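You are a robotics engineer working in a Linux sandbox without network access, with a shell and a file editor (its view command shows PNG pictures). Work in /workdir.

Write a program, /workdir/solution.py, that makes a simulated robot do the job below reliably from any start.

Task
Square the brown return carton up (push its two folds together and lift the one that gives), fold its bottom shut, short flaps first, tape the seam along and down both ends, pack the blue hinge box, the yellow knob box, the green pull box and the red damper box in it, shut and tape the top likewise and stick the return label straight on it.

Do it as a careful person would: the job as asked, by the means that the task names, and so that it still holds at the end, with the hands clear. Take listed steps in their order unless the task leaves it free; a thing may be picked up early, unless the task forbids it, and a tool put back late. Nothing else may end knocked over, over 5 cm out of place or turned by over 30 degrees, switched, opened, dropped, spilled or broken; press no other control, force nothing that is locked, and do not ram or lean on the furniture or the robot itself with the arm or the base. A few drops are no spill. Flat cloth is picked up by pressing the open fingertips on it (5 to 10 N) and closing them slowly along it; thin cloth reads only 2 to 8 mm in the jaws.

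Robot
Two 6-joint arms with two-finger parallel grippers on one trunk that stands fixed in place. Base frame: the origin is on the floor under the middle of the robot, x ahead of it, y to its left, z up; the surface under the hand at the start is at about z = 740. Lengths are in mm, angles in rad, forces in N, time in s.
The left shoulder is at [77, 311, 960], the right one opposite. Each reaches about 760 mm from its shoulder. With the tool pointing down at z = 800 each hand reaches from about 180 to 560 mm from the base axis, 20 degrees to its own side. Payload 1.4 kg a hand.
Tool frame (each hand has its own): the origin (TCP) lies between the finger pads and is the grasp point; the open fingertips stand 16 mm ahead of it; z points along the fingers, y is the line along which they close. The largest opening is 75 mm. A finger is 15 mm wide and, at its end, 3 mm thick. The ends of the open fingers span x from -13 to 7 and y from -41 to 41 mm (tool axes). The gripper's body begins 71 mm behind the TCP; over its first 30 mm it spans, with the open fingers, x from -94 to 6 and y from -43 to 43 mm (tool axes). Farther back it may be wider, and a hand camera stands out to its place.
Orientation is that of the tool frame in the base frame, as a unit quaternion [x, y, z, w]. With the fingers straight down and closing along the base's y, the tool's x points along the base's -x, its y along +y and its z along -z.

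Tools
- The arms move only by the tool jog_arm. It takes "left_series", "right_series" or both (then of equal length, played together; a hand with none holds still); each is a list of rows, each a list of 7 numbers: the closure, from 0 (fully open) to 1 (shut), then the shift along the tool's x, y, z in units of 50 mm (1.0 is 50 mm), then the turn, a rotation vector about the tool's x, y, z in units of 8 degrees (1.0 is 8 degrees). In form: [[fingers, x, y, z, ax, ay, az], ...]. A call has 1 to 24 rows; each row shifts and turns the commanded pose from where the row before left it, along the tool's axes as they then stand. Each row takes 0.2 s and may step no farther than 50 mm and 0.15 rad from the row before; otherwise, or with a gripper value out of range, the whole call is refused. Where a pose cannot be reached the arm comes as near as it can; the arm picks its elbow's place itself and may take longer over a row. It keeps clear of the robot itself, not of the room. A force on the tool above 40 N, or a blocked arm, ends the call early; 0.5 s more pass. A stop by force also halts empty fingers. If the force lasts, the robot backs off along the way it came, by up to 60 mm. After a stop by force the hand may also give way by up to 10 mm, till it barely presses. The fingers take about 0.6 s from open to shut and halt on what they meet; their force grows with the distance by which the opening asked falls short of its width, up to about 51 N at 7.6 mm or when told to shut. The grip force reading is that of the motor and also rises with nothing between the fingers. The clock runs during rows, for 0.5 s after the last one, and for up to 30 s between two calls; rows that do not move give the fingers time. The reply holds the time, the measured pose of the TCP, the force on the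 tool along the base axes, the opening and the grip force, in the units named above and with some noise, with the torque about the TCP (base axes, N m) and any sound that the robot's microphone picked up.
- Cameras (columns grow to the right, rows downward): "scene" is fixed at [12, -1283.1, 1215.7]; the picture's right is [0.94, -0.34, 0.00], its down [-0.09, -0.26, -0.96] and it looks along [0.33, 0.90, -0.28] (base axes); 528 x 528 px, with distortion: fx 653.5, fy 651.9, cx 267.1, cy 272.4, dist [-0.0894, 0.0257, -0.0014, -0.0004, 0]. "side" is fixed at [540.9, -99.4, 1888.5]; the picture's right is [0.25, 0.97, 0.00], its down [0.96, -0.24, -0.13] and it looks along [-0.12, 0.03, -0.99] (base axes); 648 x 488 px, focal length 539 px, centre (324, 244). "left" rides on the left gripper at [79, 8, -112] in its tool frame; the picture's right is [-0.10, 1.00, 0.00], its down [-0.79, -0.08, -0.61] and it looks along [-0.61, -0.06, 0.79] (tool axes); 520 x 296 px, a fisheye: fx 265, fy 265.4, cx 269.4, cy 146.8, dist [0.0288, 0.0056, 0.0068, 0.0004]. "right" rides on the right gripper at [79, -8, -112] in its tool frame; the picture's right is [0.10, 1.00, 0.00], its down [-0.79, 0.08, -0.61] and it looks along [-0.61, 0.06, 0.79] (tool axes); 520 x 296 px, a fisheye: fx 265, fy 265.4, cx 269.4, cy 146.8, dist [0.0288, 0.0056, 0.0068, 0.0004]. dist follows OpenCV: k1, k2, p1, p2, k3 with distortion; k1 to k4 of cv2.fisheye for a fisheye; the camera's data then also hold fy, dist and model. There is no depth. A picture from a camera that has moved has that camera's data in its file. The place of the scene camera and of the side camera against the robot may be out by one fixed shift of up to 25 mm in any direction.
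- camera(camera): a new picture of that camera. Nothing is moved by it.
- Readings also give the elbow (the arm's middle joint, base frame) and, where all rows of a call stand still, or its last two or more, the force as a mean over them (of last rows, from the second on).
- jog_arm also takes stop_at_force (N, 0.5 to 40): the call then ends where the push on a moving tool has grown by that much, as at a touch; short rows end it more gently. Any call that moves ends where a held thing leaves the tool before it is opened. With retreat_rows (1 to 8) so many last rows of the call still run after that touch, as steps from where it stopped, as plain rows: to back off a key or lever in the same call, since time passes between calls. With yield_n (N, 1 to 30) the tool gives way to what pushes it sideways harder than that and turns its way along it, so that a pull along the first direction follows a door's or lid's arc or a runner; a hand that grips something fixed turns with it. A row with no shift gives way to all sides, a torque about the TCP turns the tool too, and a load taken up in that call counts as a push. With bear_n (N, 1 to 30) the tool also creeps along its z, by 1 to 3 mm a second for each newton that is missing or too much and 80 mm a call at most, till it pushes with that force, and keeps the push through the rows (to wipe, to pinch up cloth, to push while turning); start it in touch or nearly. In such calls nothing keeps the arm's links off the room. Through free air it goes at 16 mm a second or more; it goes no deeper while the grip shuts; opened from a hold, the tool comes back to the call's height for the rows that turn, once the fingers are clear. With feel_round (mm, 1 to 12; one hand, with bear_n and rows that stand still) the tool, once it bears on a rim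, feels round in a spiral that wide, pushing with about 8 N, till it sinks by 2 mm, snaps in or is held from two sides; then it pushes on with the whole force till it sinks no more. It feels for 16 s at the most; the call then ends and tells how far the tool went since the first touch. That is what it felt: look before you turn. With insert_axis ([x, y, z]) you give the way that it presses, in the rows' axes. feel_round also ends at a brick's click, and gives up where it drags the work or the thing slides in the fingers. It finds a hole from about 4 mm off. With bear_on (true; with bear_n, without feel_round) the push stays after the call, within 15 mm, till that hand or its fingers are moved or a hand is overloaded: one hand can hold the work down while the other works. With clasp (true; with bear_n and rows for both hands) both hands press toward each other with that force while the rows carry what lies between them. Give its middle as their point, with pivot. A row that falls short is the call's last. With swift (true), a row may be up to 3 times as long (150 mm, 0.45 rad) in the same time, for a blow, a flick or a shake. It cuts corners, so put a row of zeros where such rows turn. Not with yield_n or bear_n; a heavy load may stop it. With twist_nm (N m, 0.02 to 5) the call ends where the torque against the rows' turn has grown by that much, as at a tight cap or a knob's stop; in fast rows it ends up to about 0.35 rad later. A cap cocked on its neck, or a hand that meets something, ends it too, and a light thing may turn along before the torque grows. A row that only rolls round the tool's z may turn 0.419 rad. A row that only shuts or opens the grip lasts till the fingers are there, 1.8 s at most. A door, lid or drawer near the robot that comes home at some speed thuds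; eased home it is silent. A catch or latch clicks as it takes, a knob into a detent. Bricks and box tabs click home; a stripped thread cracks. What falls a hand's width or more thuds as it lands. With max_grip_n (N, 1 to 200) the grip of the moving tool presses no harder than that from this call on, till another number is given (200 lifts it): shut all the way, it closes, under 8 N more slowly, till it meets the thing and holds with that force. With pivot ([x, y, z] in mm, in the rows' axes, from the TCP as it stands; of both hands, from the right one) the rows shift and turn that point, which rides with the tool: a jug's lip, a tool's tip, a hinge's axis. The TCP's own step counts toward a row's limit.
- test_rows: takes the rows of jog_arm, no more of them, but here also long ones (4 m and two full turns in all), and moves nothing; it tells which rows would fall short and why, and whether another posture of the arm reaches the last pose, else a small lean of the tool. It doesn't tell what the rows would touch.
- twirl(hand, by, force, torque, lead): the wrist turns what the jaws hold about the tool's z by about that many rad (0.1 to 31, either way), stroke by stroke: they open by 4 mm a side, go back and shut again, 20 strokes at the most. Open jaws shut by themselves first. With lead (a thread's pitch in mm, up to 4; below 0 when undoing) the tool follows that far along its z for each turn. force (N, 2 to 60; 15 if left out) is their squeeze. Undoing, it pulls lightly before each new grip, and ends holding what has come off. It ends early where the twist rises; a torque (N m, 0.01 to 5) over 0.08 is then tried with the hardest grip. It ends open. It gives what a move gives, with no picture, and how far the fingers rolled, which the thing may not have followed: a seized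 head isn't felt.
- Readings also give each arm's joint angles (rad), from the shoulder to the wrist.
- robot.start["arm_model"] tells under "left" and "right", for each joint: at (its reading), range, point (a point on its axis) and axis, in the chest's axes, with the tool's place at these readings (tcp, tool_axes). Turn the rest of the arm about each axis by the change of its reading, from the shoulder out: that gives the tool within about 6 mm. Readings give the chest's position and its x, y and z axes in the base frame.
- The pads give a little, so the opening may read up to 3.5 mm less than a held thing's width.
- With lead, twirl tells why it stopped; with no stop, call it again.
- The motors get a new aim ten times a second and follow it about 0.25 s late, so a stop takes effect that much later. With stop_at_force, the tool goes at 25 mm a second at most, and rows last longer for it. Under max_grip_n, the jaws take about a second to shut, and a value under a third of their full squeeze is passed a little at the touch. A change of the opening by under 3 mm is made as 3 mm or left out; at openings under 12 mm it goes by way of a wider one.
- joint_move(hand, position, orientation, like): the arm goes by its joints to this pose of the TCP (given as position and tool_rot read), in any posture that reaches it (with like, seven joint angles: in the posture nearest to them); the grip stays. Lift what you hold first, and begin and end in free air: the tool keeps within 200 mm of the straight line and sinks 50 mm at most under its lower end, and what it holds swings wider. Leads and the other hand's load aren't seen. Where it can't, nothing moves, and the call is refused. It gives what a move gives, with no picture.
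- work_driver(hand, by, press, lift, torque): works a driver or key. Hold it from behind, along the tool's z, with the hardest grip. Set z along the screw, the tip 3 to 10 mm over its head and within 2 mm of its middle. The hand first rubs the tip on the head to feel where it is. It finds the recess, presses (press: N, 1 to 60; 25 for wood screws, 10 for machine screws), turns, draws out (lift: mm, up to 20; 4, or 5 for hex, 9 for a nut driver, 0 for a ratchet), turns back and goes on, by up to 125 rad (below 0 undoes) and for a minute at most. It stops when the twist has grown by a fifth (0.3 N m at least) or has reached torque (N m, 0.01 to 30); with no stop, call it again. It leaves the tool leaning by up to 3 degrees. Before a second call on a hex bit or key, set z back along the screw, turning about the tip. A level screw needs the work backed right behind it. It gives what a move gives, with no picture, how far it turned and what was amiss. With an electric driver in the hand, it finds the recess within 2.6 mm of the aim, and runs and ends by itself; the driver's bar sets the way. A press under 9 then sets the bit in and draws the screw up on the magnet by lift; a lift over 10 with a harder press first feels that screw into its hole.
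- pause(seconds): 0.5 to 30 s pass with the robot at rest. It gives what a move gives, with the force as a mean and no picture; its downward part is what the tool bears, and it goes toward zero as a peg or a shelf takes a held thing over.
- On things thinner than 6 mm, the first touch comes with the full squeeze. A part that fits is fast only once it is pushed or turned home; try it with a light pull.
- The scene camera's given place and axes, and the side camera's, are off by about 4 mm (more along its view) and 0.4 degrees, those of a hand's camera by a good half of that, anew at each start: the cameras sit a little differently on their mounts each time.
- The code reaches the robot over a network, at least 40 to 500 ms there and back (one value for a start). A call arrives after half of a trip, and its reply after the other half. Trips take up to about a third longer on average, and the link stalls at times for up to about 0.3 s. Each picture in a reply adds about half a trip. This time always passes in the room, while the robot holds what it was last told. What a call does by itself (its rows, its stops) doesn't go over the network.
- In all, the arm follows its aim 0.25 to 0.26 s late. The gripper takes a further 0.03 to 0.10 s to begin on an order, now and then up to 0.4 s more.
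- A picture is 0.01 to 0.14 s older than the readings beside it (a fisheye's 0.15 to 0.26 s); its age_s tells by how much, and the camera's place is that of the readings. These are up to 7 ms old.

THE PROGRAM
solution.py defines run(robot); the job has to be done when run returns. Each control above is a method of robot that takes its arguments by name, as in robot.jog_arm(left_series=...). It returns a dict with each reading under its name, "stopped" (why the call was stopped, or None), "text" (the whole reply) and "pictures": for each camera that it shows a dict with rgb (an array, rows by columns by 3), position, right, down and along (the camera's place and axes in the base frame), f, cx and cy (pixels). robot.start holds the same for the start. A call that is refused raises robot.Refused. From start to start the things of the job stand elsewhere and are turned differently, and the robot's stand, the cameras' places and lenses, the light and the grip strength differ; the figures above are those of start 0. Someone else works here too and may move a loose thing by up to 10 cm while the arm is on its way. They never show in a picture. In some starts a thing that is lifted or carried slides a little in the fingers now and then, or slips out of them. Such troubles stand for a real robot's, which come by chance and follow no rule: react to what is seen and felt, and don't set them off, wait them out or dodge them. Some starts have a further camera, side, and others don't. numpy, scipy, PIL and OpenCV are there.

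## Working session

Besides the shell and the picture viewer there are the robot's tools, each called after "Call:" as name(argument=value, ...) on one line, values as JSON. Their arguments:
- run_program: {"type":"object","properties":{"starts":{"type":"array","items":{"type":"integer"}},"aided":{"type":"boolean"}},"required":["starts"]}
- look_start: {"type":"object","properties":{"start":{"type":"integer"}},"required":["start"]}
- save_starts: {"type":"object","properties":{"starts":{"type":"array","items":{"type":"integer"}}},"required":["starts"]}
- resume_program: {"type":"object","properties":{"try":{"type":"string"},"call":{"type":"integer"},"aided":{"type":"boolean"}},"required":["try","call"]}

Start 0 reads:
clock: 0.0
left_position: [263.1, 468.1, 954.6]
left_tool_rot: [-0.004, 1.0, 0.004, -0.003]
left_wrist_force: [0.3, -0.2, -0.4]
left_torque: [0.03, -0.01, 0.01]
left_opening: 74.9
left_gripper_force: 0.1
left_joint angles: [-0.592, 0.108, 0.0, 1.813, 1.222, 1.583, -0.585]
left_elbow: [100.1, 326.8, 1222.0]
right_position: [297.1, -152.4, 977.1]
right_tool_rot: [-0.001, 1.0, 0.005, 0.002]
right_wrist_force: [-0.1, 0.0, -0.9]
right_torque: [-0.02, 0.02, 0.05]
right_opening: 74.9
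right_gripper_force: 0.1
right_joint angles: [0.48, 0.166, 0.0, 1.656, 1.311, 1.562, 0.478]
right_elbow: [116.1, -270.8, 1220.0]
chest position: [0.1, 0.1, 960.0]
chest axes: [[1.0, 0.0, 0.0], [0.0, 1.0, 0.0], [0.0, 0.0, 1.0]]
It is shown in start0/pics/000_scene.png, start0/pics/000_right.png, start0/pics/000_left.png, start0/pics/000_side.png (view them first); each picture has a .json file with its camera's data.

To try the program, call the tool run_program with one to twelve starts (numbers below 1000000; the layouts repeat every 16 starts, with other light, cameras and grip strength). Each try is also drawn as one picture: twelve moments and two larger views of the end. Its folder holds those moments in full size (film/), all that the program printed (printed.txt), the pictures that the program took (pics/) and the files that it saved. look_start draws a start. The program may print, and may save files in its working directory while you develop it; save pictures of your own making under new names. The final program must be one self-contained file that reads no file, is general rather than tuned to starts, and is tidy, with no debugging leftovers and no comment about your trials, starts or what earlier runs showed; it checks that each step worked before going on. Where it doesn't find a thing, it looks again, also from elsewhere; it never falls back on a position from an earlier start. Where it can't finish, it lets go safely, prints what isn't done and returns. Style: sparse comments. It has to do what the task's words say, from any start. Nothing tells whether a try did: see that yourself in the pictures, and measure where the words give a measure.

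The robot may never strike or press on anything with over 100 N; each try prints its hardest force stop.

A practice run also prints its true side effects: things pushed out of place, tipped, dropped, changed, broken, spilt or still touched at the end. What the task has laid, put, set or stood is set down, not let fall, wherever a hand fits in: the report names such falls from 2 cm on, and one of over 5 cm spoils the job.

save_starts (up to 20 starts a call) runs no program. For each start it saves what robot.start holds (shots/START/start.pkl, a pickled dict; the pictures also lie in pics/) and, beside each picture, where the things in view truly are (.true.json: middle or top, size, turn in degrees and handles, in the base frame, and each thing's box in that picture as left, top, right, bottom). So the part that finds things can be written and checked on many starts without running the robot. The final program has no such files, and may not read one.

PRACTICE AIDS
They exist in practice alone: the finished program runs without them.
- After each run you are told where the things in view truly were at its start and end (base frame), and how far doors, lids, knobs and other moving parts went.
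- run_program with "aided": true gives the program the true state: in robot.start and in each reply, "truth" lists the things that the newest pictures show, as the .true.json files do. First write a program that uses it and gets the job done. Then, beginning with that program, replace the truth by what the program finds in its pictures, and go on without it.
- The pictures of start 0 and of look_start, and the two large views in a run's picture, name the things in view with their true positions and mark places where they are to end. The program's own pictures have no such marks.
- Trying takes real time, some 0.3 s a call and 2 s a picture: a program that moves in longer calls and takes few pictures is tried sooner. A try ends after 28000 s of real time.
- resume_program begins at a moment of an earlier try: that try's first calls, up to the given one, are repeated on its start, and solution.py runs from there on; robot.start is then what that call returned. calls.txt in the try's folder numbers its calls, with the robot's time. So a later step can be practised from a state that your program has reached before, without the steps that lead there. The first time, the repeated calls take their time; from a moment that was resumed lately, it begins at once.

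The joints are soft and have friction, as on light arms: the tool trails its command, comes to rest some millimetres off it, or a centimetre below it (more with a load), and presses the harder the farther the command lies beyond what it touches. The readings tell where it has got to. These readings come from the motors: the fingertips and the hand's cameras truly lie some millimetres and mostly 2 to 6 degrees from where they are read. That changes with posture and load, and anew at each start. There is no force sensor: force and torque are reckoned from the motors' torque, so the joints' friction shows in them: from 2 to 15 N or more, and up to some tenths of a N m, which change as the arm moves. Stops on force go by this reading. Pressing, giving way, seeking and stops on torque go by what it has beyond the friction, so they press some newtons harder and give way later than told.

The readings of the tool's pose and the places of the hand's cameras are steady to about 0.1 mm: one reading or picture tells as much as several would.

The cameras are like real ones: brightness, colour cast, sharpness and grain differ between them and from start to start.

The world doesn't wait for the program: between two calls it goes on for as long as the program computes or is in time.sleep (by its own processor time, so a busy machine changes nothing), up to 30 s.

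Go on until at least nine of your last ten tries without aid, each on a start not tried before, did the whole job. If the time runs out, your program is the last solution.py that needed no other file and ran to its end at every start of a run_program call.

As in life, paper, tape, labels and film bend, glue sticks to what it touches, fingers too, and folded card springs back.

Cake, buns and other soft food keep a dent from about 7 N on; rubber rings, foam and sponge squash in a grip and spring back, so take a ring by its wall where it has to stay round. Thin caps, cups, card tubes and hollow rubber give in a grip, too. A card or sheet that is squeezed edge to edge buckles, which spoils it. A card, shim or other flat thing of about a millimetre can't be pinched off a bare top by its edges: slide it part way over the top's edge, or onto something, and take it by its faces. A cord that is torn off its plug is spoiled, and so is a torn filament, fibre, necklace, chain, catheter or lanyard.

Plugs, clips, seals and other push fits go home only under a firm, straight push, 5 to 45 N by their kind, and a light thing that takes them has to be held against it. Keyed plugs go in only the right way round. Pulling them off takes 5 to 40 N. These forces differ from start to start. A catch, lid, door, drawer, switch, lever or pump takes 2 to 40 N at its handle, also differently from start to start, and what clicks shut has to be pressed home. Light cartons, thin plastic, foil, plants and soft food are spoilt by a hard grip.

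```bash
cd /workdir; ls -laR . | head -50; for f in start0/pics/*.json; do echo $f; cat $f; echo; done; nproc; free -g; python3 -V; pip list 2>/dev/null
```

```text
.:
total 16
drwxr-xr-x  4 agent agent 4096 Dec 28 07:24 .
drwxr-xr-x 22 root  root  4096 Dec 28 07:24 ..
drwxr-xr-x  2 agent agent 4096 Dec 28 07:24 pics
drwxr-xr-x  3 agent agent 4096 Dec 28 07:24 start0

./pics:
total 8
drwxr-xr-x 2 agent agent 4096 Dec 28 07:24 .
drwxr-xr-x 4 agent agent 4096 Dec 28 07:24 ..

./start0:
total 12
drwxr-xr-x 3 agent agent 4096 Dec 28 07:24 .
drwxr-xr-x 4 agent agent 4096 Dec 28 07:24 ..
drwxr-xr-x 2 agent agent 4096 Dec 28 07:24 pics

./start0/pics:
total 1352
drwxr-xr-x 2 agent agent   4096 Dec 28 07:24 .
drwxr-xr-x 3 agent agent   4096 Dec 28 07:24 ..
-rw-r--r-- 1 agent agent    271 Jan  1  1970 000_left.json
-rw-r--r-- 1 agent agent 235659 Jan  1  1970 000_left.png
-rw-r--r-- 1 agent agent    271 Jan  1  1970 000_right.json
-rw-r--r-- 1 agent agent 229439 Jan  1  1970 000_right.png
-rw-r--r-- 1 agent agent    276 Jan  1  1970 000_scene.json
-rw-r--r-- 1 agent agent 441194 Jan  1  1970 000_scene.png
-rw-r--r-- 1 agent agent    191 Jan  1  1970 000_side.json
-rw-r--r-- 1 agent agent 443927 Jan  1  1970 000_side.png
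start0/pics/000_left.json
{"position": [184.0, 474.9, 1067.0], "right": [0.0908, 0.9958, 0.009], "down": [0.7921, -0.0777, 0.6054], "along": [0.6035, -0.0478, -0.7959], "f": 265.0, "cx": 269.4, "cy": 146.8, "fy": 265.4, "dist": [0.0288, 0.0056, 0.0068, 0.0004], "model": "fisheye", "age_s": 0.212}
start0/pics/000_right.json
{"position": [217.8, -160.6, 1087.3], "right": [-0.0997, 0.995, 0.0112], "down": [0.7854, 0.0718, 0.6149], "along": [0.6109, 0.0701, -0.7886], "f": 265.0, "cx": 269.4, "cy": 146.8, "fy": 265.4, "dist": [0.0288, 0.0056, 0.0068, 0.0004], "model": "fisheye", "age_s": 0.179}
start0/pics/000_scene.json
{"position": [12.0, -1283.1, 1215.7], "right": [0.9401, -0.341, 0.0], "down": [-0.0946, -0.2609, -0.9607], "along": [0.3276, 0.9032, -0.2775], "f": 653.5, "cx": 267.1, "cy": 272.4, "fy": 651.9, "dist": [-0.0894, 0.0257, -0.0014, -0.0004, 0], "model": "radial", "age_s": 0.057}
start0/pics/000_side.json
{"position": [540.9, -99.4, 1888.5], "right": [0.247, 0.969, 0.0], "down": [0.9611, -0.245, -0.1272], "along": [-0.1232, 0.0314, -0.9919], "f": 539.3, "cx": 324.0, "cy": 244.0, "age_s": 0.04}
2
               total        used        free      shared  buff/cache   available
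Mem:               3           0           3           0           0           3
Swap:              0           0           0
Python 3.13.15
```

View /workdir/start0/pics/000_scene.png

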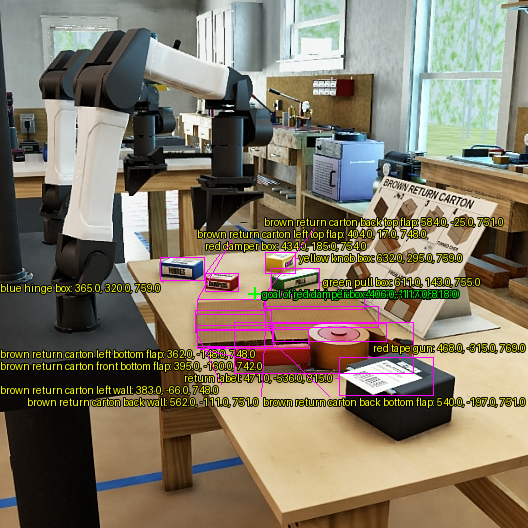

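View /workdir/start0/pics/000_side.png

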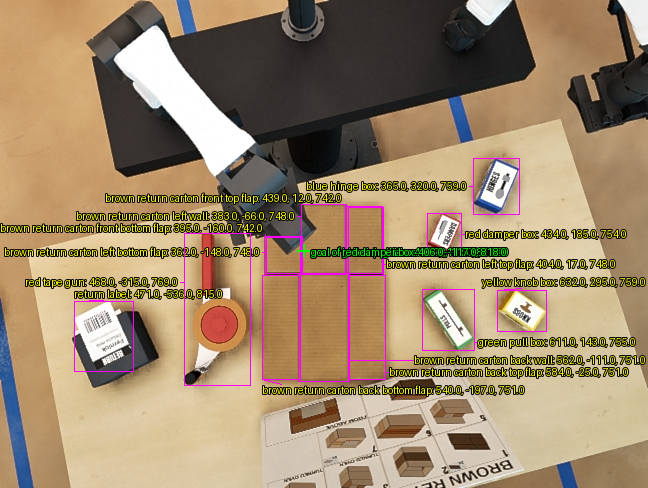

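View /workdir/start0/pics/000_left.png

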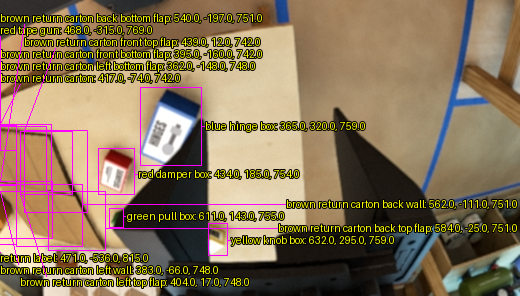

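View /workdir/start0/pics/000_right.png

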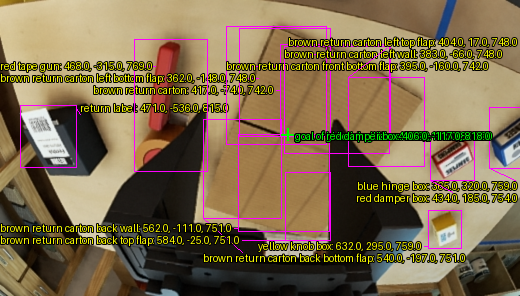

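Call:
save_starts(starts=[0,1,2,3,4,5,6,7,8,9,10,11,12,13,14,15])

```text
shots/0: start.pkl, pics/000_scene.true.json, pics/000_right.true.json, pics/000_left.true.json, pics/000_side.true.json
shots/1: start.pkl, pics/000_scene.true.json, pics/000_right.true.json, pics/000_left.true.json, pics/000_side.true.json
shots/2: start.pkl, pics/000_scene.true.json, pics/000_right.true.json, pics/000_left.true.json, pics/000_side.true.json
shots/3: start.pkl, pics/000_scene.true.json, pics/000_right.true.json, pics/000_left.true.json, pics/000_side.true.json
shots/4: start.pkl, pics/000_scene.true.json, pics/000_right.true.json, pics/000_left.true.json, pics/000_side.true.json
shots/5: start.pkl, pics/000_scene.true.json, pics/000_right.true.json, pics/000_left.true.json, pics/000_side.true.json
shots/6: start.pkl, pics/000_scene.true.json, pics/000_right.true.json, pics/000_left.true.json, pics/000_side.true.json
shots/7: start.pkl, pics/000_scene.true.json, pics/000_right.true.json, pics/000_left.true.json, pics/000_side.true.json
shots/8: start.pkl, pics/000_scene.true.json, pics/000_right.true.json, pics/000_left.true.json, pics/000_side.true.json
shots/9: start.pkl, pics/000_scene.true.json, pics/000_right.true.json, pics/000_left.true.json, pics/000_side.true.json
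shots/10: start.pkl, pics/000_scene.true.json, pics/000_right.true.json, pics/000_left.true.json, pics/000_side.true.json
shots/11: start.pkl, pics/000_scene.true.json, pics/000_right.true.json, pics/000_left.true.json, pics/000_side.true.json
shots/12: start.pkl, pics/000_scene.true.json, pics/000_right.true.json, pics/000_left.true.json, pics/000_side.true.json
shots/13: start.pkl, pics/000_scene.true.json, pics/000_right.true.json, pics/000_left.true.json, pics/000_side.true.json
shots/14: start.pkl, pics/000_scene.true.json, pics/000_right.true.json, pics/000_left.true.json, pics/000_side.true.json
shots/15: start.pkl, pics/000_scene.true.json, pics/000_right.true.json, pics/000_left.true.json, pics/000_side.true.json
```

```bash
cd /workdir; ls -R shots/0 shots/1; cat shots/0/pics/000_side.true.json; echo; python3 -c "
import pickle
s=pickle.load(open('shots/0/start.pkl','rb'))
for k,v in s.items():
    if k=='pictures':
        for c,p in v.items(): print(c,{a:(b.shape if hasattr(b,'shape') else b) for a,b in p.items()})
    else: print(k,repr(v))
"; python3 -c "import cv2,scipy,numpy,PIL;print(cv2.__version__,scipy.__version__,numpy.__version__,PIL.__version__)"; python3 -c "import matplotlib"; python3 -c "import mujoco"; python3 -c "import torch"; which gcc g++
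```

```text
shots/0:
pics
start.pkl

shots/0/pics:
000_left.json
000_left.png
000_left.true.json
000_right.json
000_right.png
000_right.true.json
000_scene.json
000_scene.png
000_scene.true.json
000_side.json
000_side.png
000_side.true.json

shots/1:
pics
start.pkl

shots/1/pics:
000_left.json
000_left.png
000_left.true.json
000_right.json
000_right.png
000_right.true.json
000_scene.json
000_scene.png
000_scene.true.json
000_side.json
000_side.png
000_side.true.json
{"time_s": 0.0, "things": [{"name": "brown return carton", "centre": [417.0, -74.0, 742.0], "size": [220.0, 101.0, 4.0], "yaw": -14.0, "tilt": 0, "foot_top_z": [740.0, 743.0]}, {"name": "blue hinge box", "centre": [365.0, 320.0, 759.0], "size": [100.0, 55.0, 38.0], "yaw": 141.0, "tilt": 0, "foot_top_z": [740.0, 778.0], "box": [473, 158, 519, 214]}, {"name": "brown return carton inside", "top": [406.0, -117.0, 818.0], "size": [208.0, 138.0], "yaw": -14.0}, {"name": "yellow knob box", "centre": [632.0, 295.0, 759.0], "size": [75.0, 50.0, 38.0], "yaw": -140.0, "tilt": 0, "foot_top_z": [740.0, 778.0], "box": [497, 290, 546, 331]}, {"name": "green pull box", "centre": [611.0, 143.0, 755.0], "size": [125.0, 40.0, 30.0], "yaw": -161.0, "tilt": 0, "foot_top_z": [740.0, 770.0], "box": [422, 289, 474, 350]}, {"name": "red damper box", "centre": [434.0, 185.0, 754.0], "size": [70.0, 45.0, 28.0], "yaw": -39.0, "tilt": 0, "foot_top_z": [740.0, 768.0], "box": [427, 213, 461, 253]}, {"name": "return label", "centre": [471.0, -536.0, 815.0], "size": [76.0, 114.0, 0.0], "yaw": -78.0, "tilt": 0, "foot_top_z": [814.0, 816.0], "box": [74, 301, 133, 371]}, {"name": "brown return carton left bottom flap", "centre": [362.0, -148.0, 748.0], "handles": [[378.0, -183.0, 749.0]], "moves": "turns", "axis": [0.97, -0.25, 0.03], "pivot":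 [372.0, -111.0, 748.0], "now": 0.0, "shut_open": [90.0, 0.0], "box": [266, 236, 302, 273]}, {"name": "brown return carton front bottom flap", "centre": [395.0, -160.0, 742.0], "handles": [[353.0, -180.0, 742.0]], "moves": "turns", "axis": [-0.97, 0.25, 0.0], "pivot": [405.0, -123.0, 742.0], "now": 0.0, "shut_open": [90.0, 0.0], "box": [264, 237, 300, 275]}, {"name": "brown return carton left wall", "centre": [383.0, -66.0, 748.0], "moves": "turns", "axis": [-0.25, -0.97, 0.0], "pivot": [456.0, -84.0, 749.0], "now": 2.0, "shut_open": [90.0, 0.0], "box": [301, 204, 346, 274]}, {"name": "brown return carton left top flap", "centre": [404.0, 17.0, 748.0], "handles": [[412.0, 46.0, 748.0]], "moves": "turns", "axis": [-0.97, 0.25, -0.03], "pivot": [395.0, -20.0, 748.0], "now": 0.0, "shut_open": [90.0, 0.0], "box": [345, 206, 382, 273]}, {"name": "brown return carton front top flap", "centre": [439.0, 12.0, 742.0], "handles": [[447.0, 41.0, 742.0]], "moves": "turns", "axis": [0.97, -0.25, 0.0], "pivot": [430.0, -25.0, 742.0], "now": 0.0, "shut_open": [90.0, 0.0], "box": [348, 207, 383, 275]}, {"name": "red tape gun", "centre": [468.0, -315.0, 769.0], "size": [307.0, 125.0, 58.0], "yaw": -12.0, "tilt": 0, "foot_top_z": [740.0, 798.0], "handles": [[373.0, -312.0, 769.0]], "box": [184, 233, 250, 385]}, {"name": "brown return carton back bottom flap", "centre": [540.0, -197.0, 751.0], "handles": [[568.0, -235.0, 751.0]], "moves": "turns", "axis": [0.97, -0.25, 0.0], "pivot": [550.0, -160.0, 751.0], "now": 0.0, "shut_open": [90.0, 0.0], "box": [262, 275, 300, 379]}, {"name": "brown return carton back wall", "centre": [562.0, -111.0, 751.0], "moves": "turns", "axis": [-0.25, -0.97, 0.0], "pivot": [669.0, -139.0, 749.0], "now": 178.0, "shut_open": [90.0, 0.0], "box": [298, 273, 349,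 381]}, {"name": "brown return carton back top flap", "centre": [584.0, -25.0, 751.0], "handles": [[592.0, 4.0, 751.0]], "moves": "turns", "axis": [-0.97, 0.25, 0.0], "pivot": [575.0, -62.0, 751.0], "now": 0.0, "shut_open": [90.0, 0.0], "box": [348, 275, 385, 379]}]}
stopped None
text 'clock: 0.0\nleft_position: [263.1, 468.1, 954.6]\nleft_tool_rot: [-0.004, 1.0, 0.004, -0.003]\nleft_wrist_force: [0.3, -0.2, -0.4]\nleft_torque: [0.03, -0.01, 0.01]\nleft_opening: 74.9\nleft_gripper_force: 0.1\nleft_joint angles: [-0.592, 0.108, 0.0, 1.813, 1.222, 1.583, -0.585]\nleft_elbow: [100.1, 326.8, 1222.0]\nright_position: [297.1, -152.4, 977.1]\nright_tool_rot: [-0.001, 1.0, 0.005, 0.002]\nright_wrist_force: [-0.1, 0.0, -0.9]\nright_torque: [-0.02, 0.02, 0.05]\nright_opening: 74.9\nright_gripper_force: 0.1\nright_joint angles: [0.48, 0.166, 0.0, 1.656, 1.311, 1.562, 0.478]\nright_elbow: [116.1, -270.8, 1220.0]\nchest position: [0.1, 0.1, 960.0]\nchest axes: [[1.0, 0.0, 0.0], [0.0, 1.0, 0.0], [0.0, 0.0, 1.0]]'
clock 0.0
left_position [263.1, 468.1, 954.6]
left_tool_rot [-0.004, 1.0, 0.004, -0.003]
left_wrist_force [0.3, -0.2, -0.4]
left_torque [0.03, -0.01, 0.01]
left_opening 74.9
left_gripper_force 0.1
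left_joint angles [-0.592, 0.108, 0.0, 1.813, 1.222, 1.583, -0.585]
left_elbow [100.1, 326.8, 1222.0]
right_position [297.1, -152.4, 977.1]
right_tool_rot [-0.001, 1.0, 0.005, 0.002]
right_wrist_force [-0.1, 0.0, -0.9]
right_torque [-0.02, 0.02, 0.05]
right_opening 74.9
right_gripper_force 0.1
right_joint angles [0.48, 0.166, 0.0, 1.656, 1.311, 1.562, 0.478]
right_elbow [116.1, -270.8, 1220.0]
chest position [0.1, 0.1, 960.0]
chest axes [[1.0, 0.0, 0.0], [0.0, 1.0, 0.0], [0.0, 0.0, 1.0]]
scene {'position': (3,), 'right': (3,), 'down': (3,), 'along': (3,), 'f': 653.5, 'cx': 267.1, 'cy': 272.4, 'fy': 651.9, 'dist': (5,), 'model': 'radial', 'age_s': 0.057, 'rgb': (528, 528, 3)}
right {'position': (3,), 'right': (3,), 'down': (3,), 'along': (3,), 'f': 265.0, 'cx': 269.4, 'cy': 146.8, 'fy': 265.4, 'dist': (4,), 'model': 'fisheye', 'age_s': 0.179, 'rgb': (296, 520, 3)}
left {'position': (3,), 'right': (3,), 'down': (3,), 'along': (3,), 'f': 265.0, 'cx': 269.4, 'cy': 146.8, 'fy': 265.4, 'dist': (4,), 'model': 'fisheye', 'age_s': 0.212, 'rgb': (296, 520, 3)}
side {'position': (3,), 'right': (3,), 'down': (3,), 'along': (3,), 'f': 539.3, 'cx': 324.0, 'cy': 244.0, 'age_s': 0.04, 'rgb': (488, 648, 3)}
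arm_model {'left': {'at': [-0.59184, 0.10821, 0.0, 1.8134, 1.22086, 1.58249, -0.58556], 'range': [[-2.58309, 3.01942], [-1.53589, 2.05949], [0.0, 0.0], [0.03491, 3.05433], [-1.53589, 1.53589], [0.03491, 3.10669], [-2.05949, 2.05949]], 'point': [[60.0, 300.0, -40.9], [76.6, 311.1, 0.0], [76.6, 311.1, 0.0], [100.3, 327.0, 262.5], [308.3, 466.9, 234.6], [341.0, 488.9, 160.6], [308.0, 467.2, 125.3]], 'axis': [[0.0, 0.0, -1.0], [-0.5579, 0.8299, 0.0], [0.0, 0.0, 0.0], [-0.5579, 0.8299, 0.0], [-0.5579, 0.8299, 0.0], [0.8299, 0.5579, -0.0009], [0.0073, -0.0091, 0.9999]], 'slides': [False, False, False, False, False, False, False], 'tcp': [263.0, 468.1, -5.4], 'tool_axes': [[-1.0, -0.0064, 0.0072], [-0.0063, 0.9999, 0.0092], [-0.0073, 0.0091, -0.9999]]}, 'right': {'at': [0.47962, 0.16598, 0.0, 1.65667, 1.31144, 1.56224, 0.47787], 'range': [[-2.58309, 3.01942], [-1.53589, 2.05949], [0.0, 0.0], [0.03491, 3.05433], [-1.53589, 1.53589], [0.03491, 3.10669], [-2.05949, 2.05949]], 'point': [[60.0, -300.0, -40.9], [77.7, -290.8, 0.0], [77.7, -290.8, 0.0], [116.4, -270.6, 260.4], [340.2, -154.3, 257.4], [375.7, -135.8, 183.7], [340.8, -153.6, 148.1]], 'axis': [[0.0, 0.0, 1.0], [-0.4614, 0.8872, 0.0], [0.0, 0.0, 0.0], [-0.4614, 0.8872, 0.0], [-0.4614, 0.8872, 0.0], [-0.8872, -0.4614, -0.0075], [0.0027, 0.011, -0.9999]], 'slides': [False, False, False, False, False, False, False], 'tcp': [297.2, -152.3, 17.0], 'tool_axes': [[-1.0, -0.0018, -0.0027], [-0.0018, 0.9999, 0.011], [0.0027, 0.011, -0.9999]]}}
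4.12.0 1.16.1 2.3.5 12.3.0Traceback (most recent call last):
  File "<string>", line 1, in <module>
    import matplotlib
ModuleNotFoundError: No module named 'matplotlib'
Traceback (most recent call last):
  File "<string>", line 1, in <module>
    import torch
ModuleNotFoundError: No module named 'torch'
which: no gcc in (/usr/local/sbin:/usr/local/bin:/usr/sbin:/usr/bin:/sbin:/bin)
which: no g++ in (/usr/local/sbin:/usr/local/bin:/usr/sbin:/usr/bin:/sbin:/bin)
```

```bash
cd /workdir; mkdir -p v; python3 -c "
import cv2,numpy as np,os
for cam in ['side','scene']:
    ims=[]
    for i in range(16):
        p=f'shots/{i}/pics/000_{cam}.png'
        im=cv2.imread(p) if os.path.exists(p) else np.zeros((488,648,3),np.uint8)
        im=cv2.resize(im,(486,366) if cam=='side' else (440,440),interpolation=cv2.INTER_AREA)
        cv2.putText(im,str(i),(5,25),0,0.9,(0,255,0),2)
        ims.append(im)
    cv2.imwrite(f'v/all_{cam}.png',np.vstack([np.hstack(ims[r*4:r*4+4]) for r in range(4)]))
im=cv2.imread('shots/0/pics/000_scene.png'); cv2.imwrite('v/a.png',cv2.resize(im[150:450,130:528],None,fx=4,fy=4,interpolation=cv2.INTER_CUBIC))
im=cv2.imread('shots/0/pics/000_side.png'); cv2.imwrite('v/b.png',cv2.resize(im[130:,20:600][::-1,::-1],None,fx=3,fy=3,interpolation=cv2.INTER_CUBIC))
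"
```

```text
(no output)
```

View /workdir/v/all_side.png

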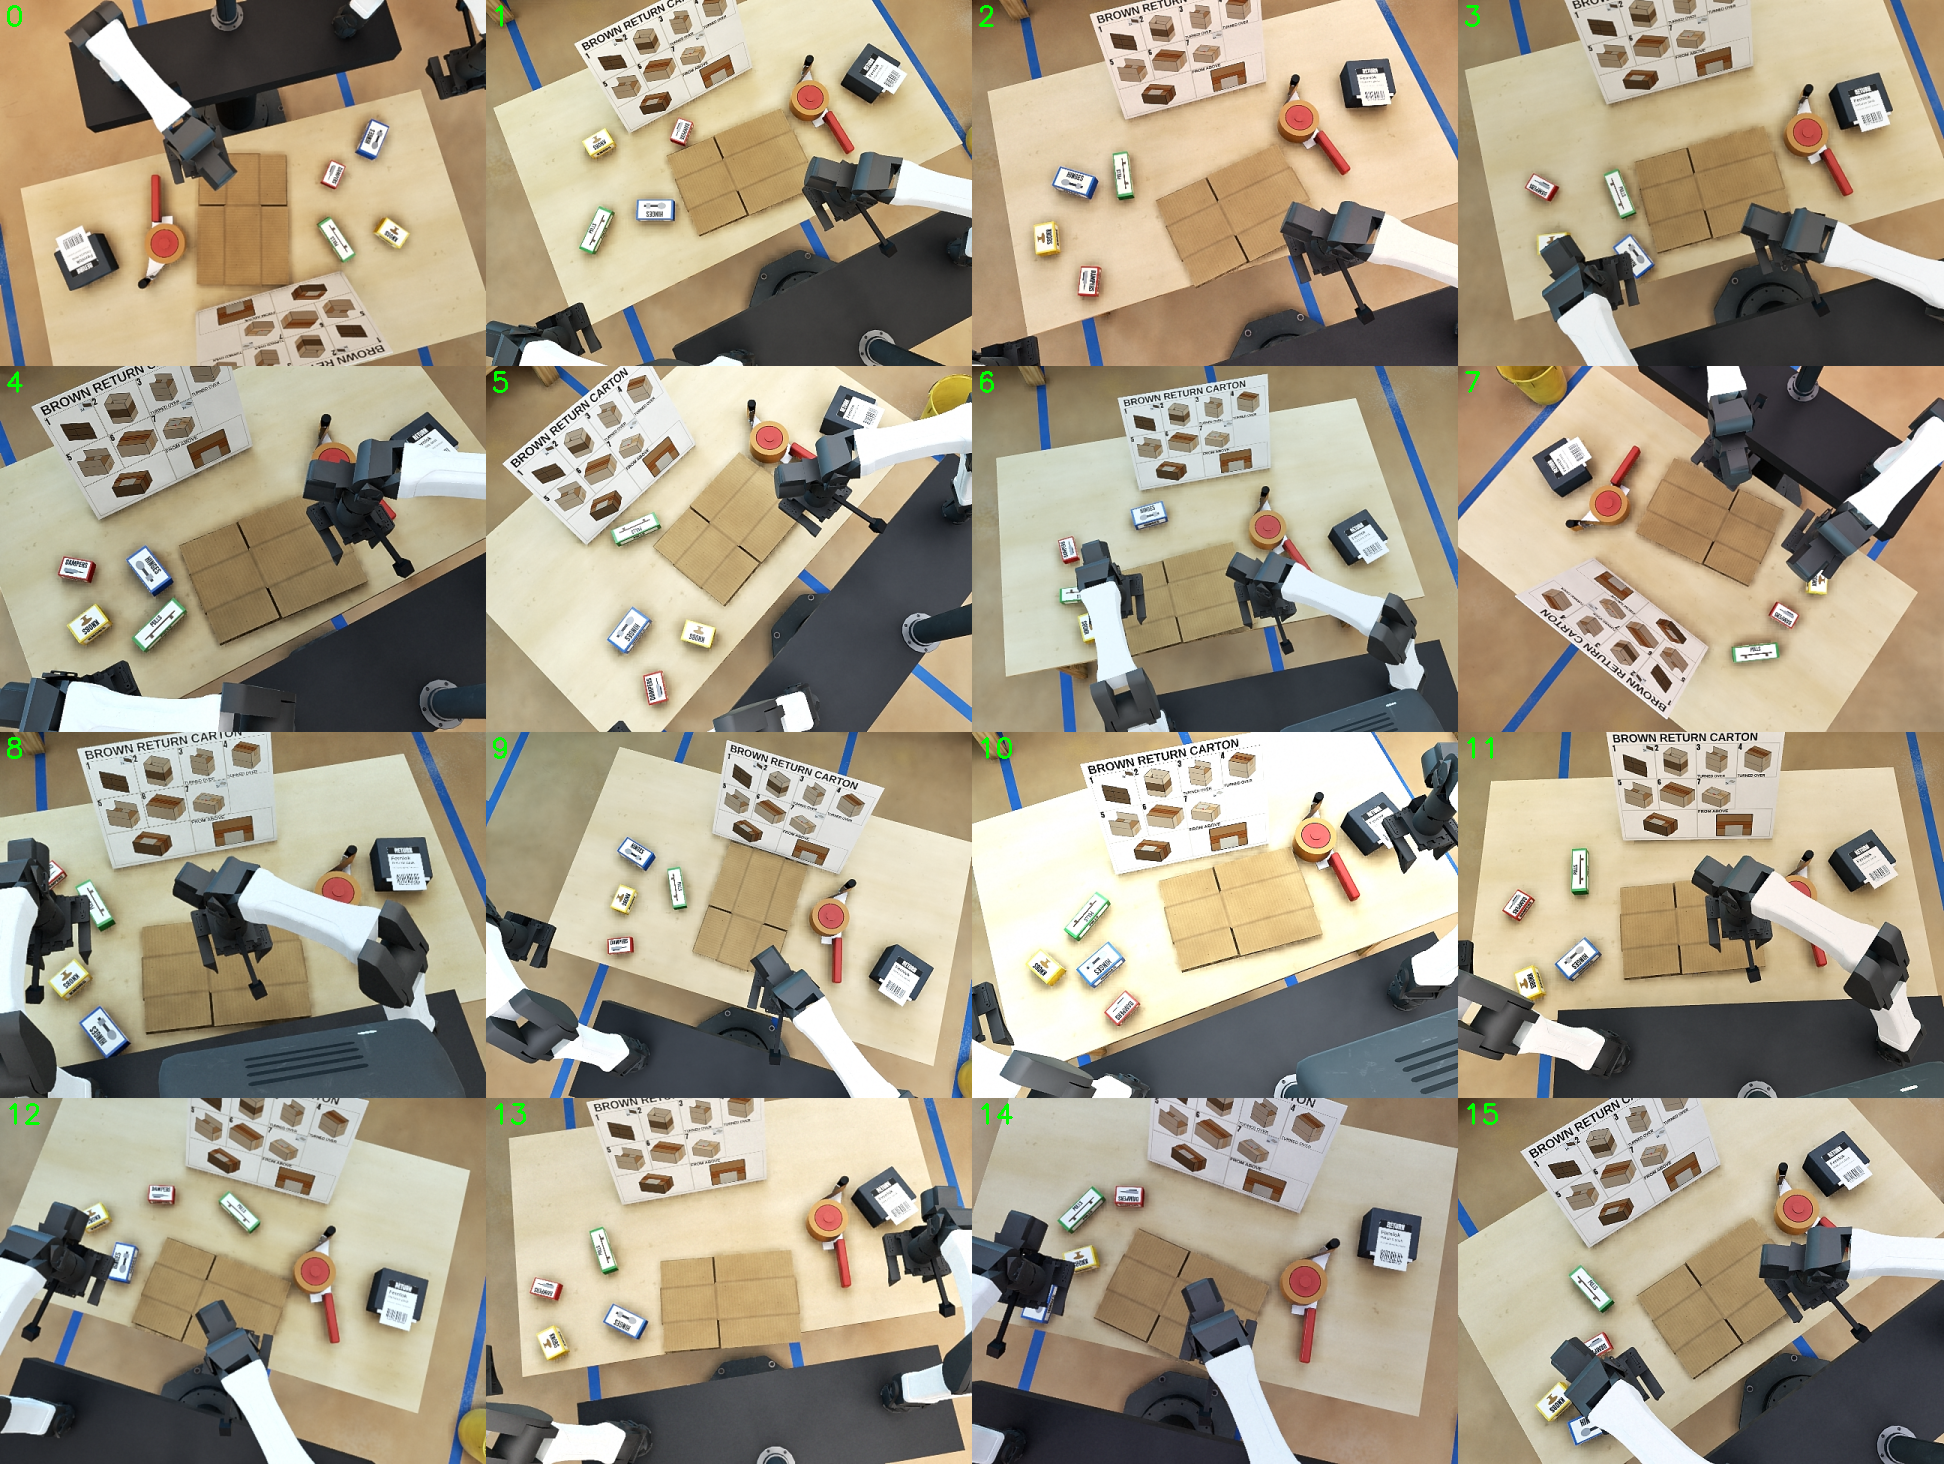

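View /workdir/v/all_scene.png

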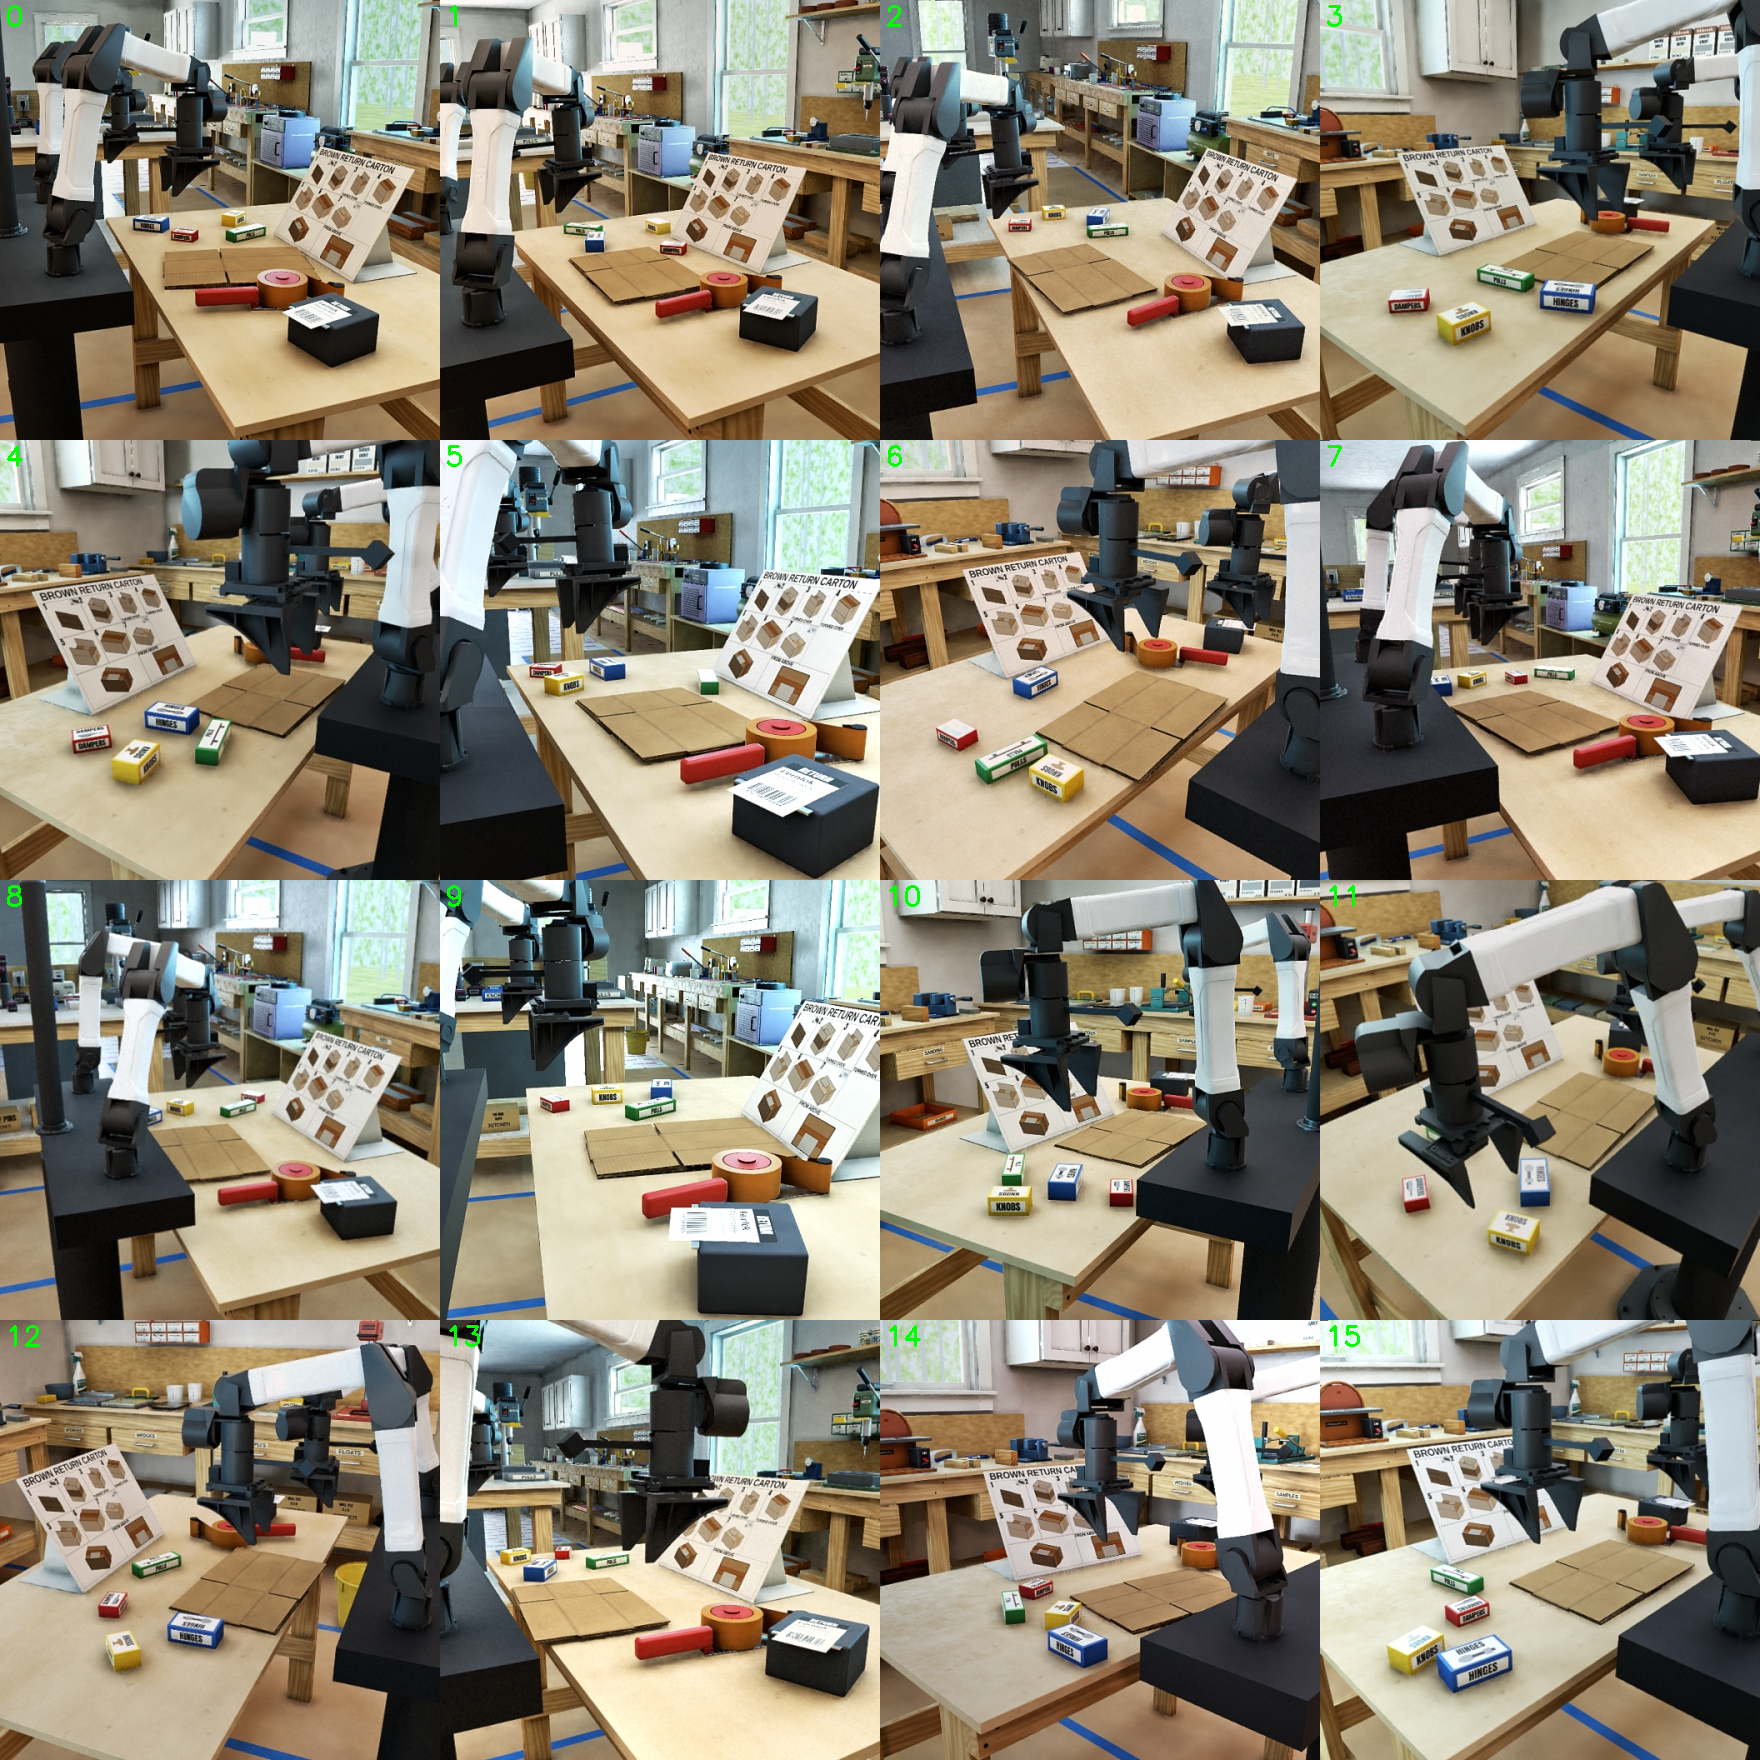

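View /workdir/v/a.png

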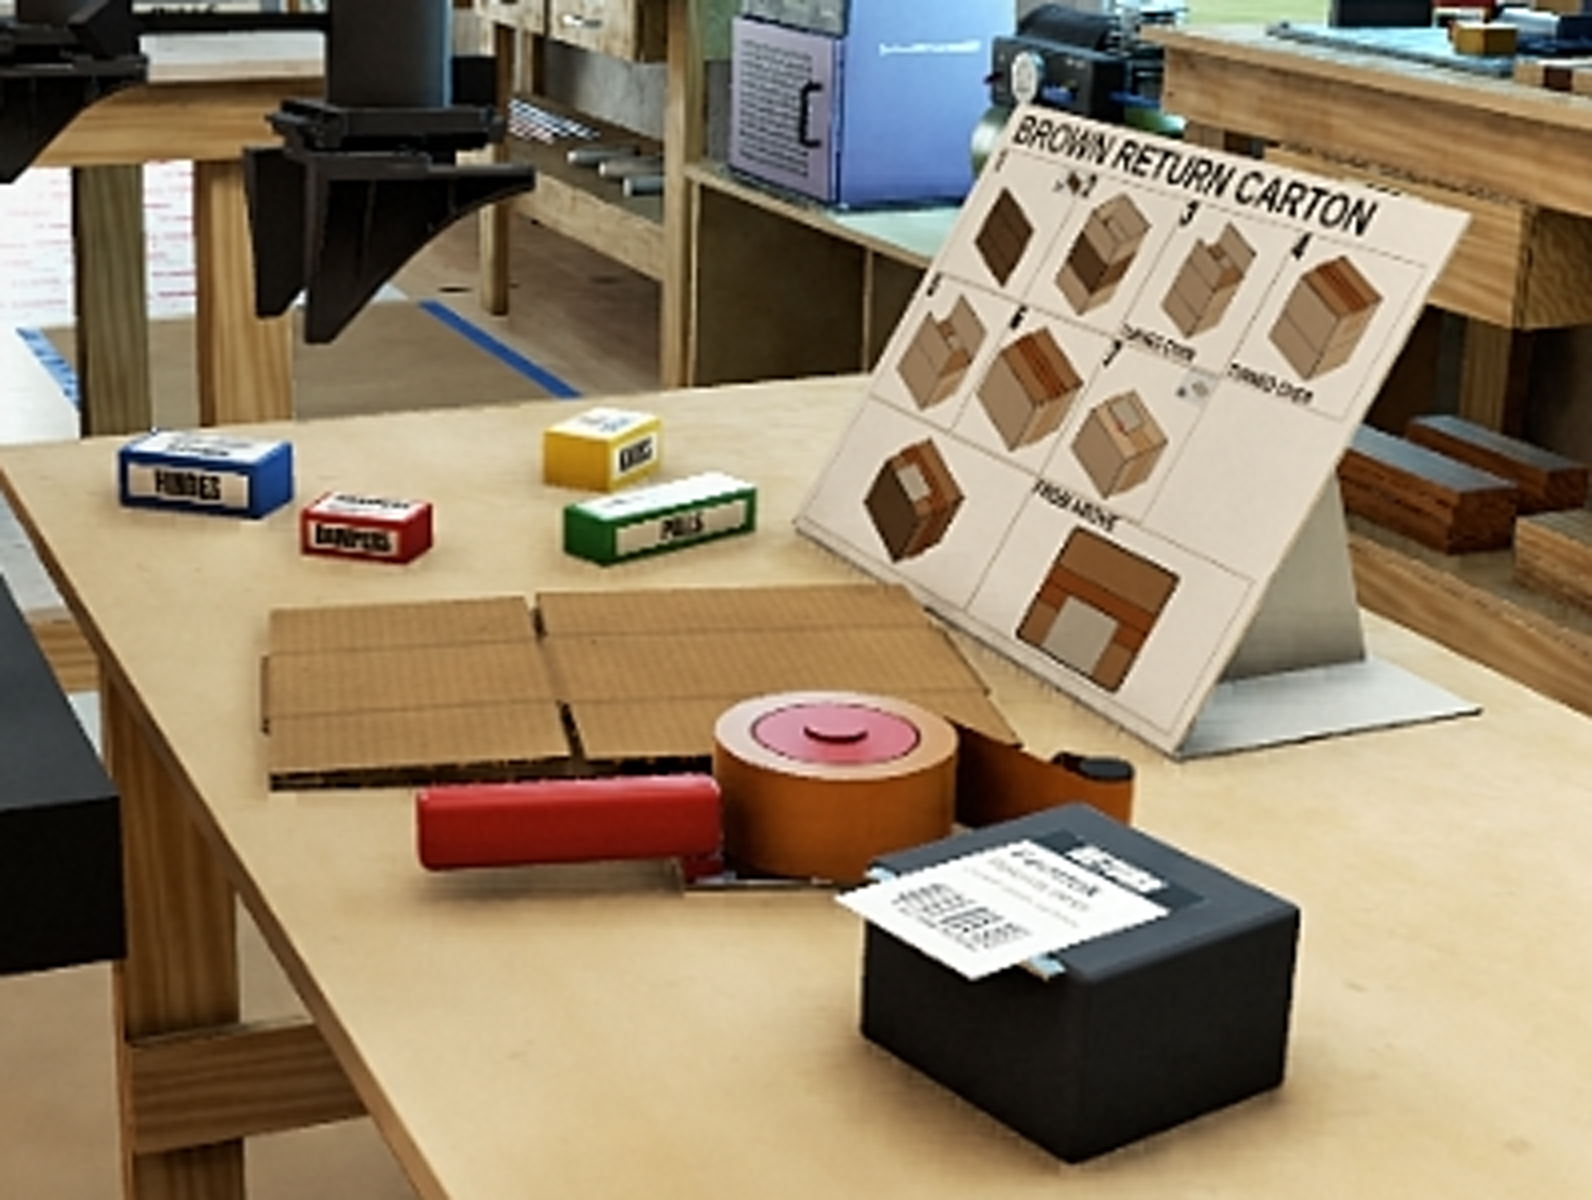

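View /workdir/v/b.png

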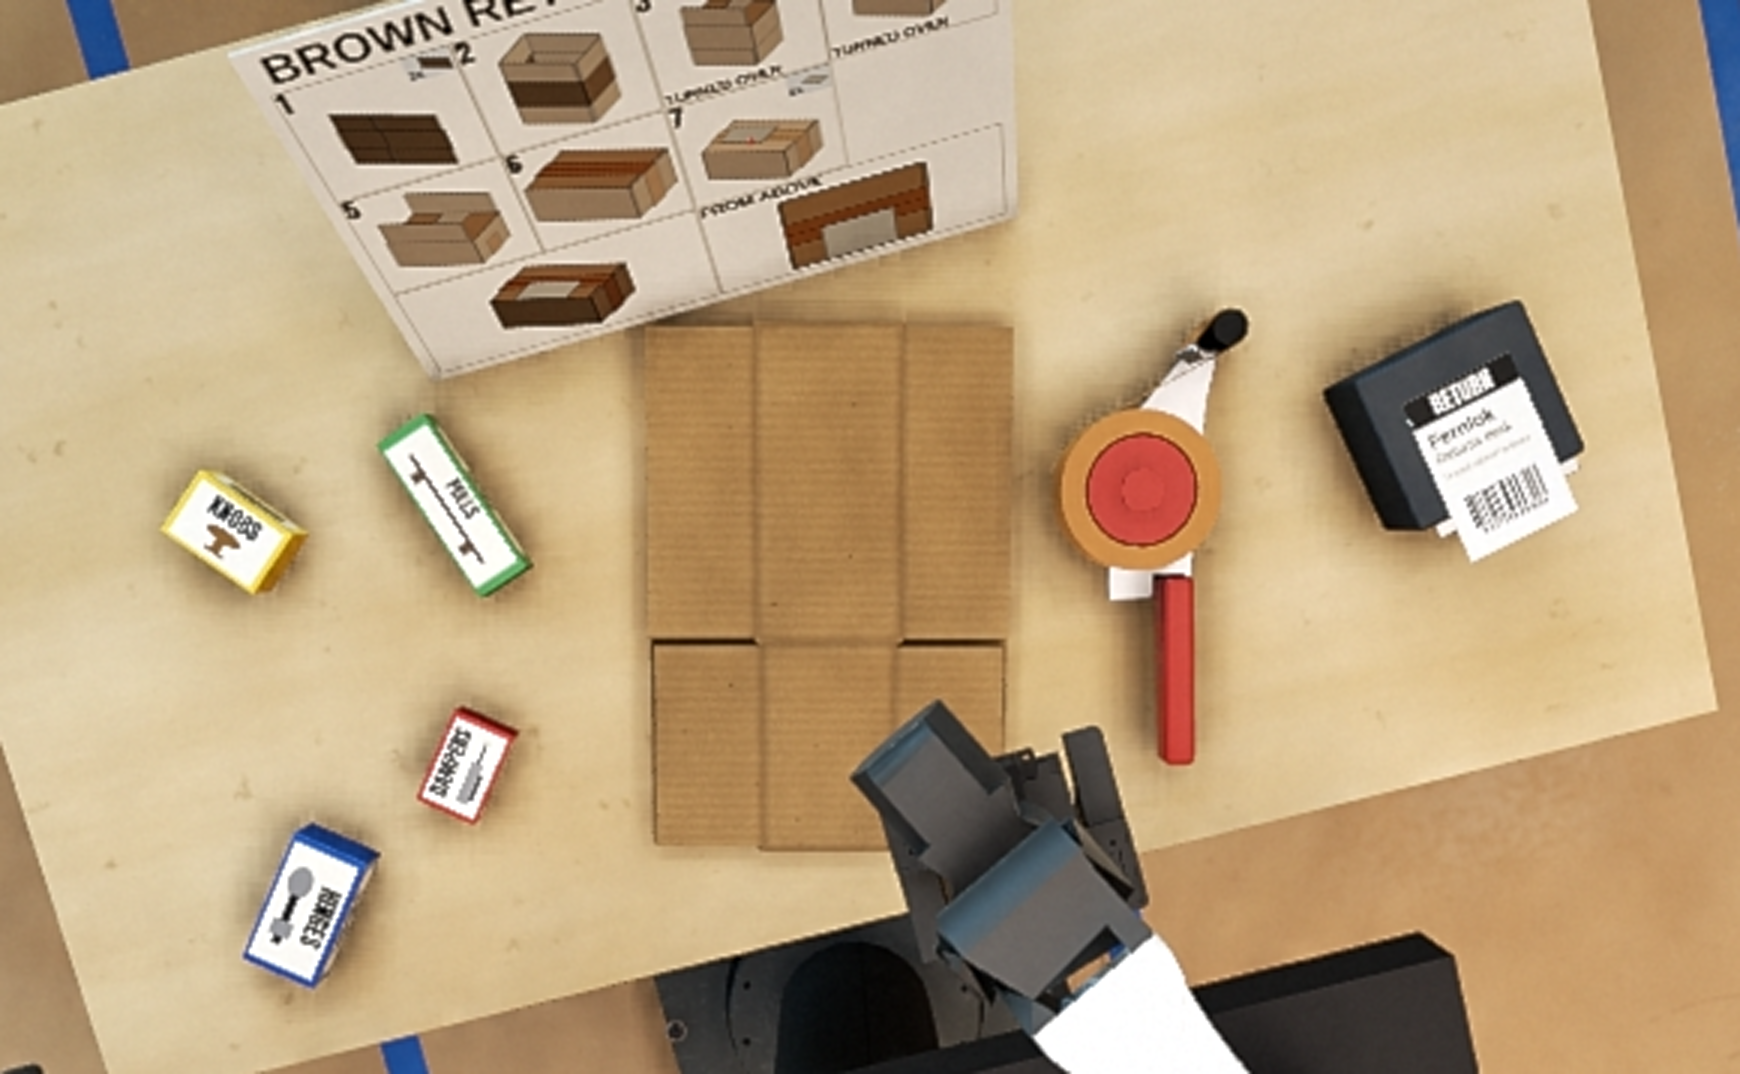

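```bash
cd /workdir; python3 -c "
import json,pickle,numpy as np
for i in range(16):
    s=pickle.load(open(f'shots/{i}/start.pkl','rb'))
    T={}
    for c in ['scene','side','left','right']:
        for t in json.load(open(f'shots/{i}/pics/000_{c}.true.json'))['things']: T[t['name']]=t
    print('==',i,s['chest position'],s['left_position'],s['right_position'],'side',s['side']['position'],round(s['side']['f']),s['side'].get('dist'),s['side']['rgb'].shape,'scene',s['scene']['position'], s['left']['f'],s['left']['rgb'].shape)
    o=''
    for n,t in T.items():
        if 'flap' in n: continue
        n=n.replace('brown return ','')
        if 'size' in t: o+=' | %s %s %s %s'%(n.split()[0] if 'carton' not in n else n[:9],[int(x) for x in t.get('centre',t.get('top'))],[int(x) for x in t['size']] if i<2 or 'carton' in n or 'label' in n else '',int(t['yaw']))
    print(o)
"

```

```text
Traceback (most recent call last):
  File "<string>", line 8, in <module>
    print('==',i,s['chest position'],s['left_position'],s['right_position'],'side',s['side']['position'],round(s['side']['f']),s['side'].get('dist'),s['side']['rgb'].shape,'scene',s['scene']['position'], s['left']['f'],s['left']['rgb'].shape)
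                                                                                   ~^^^^^^^^
KeyError: 'side'
```

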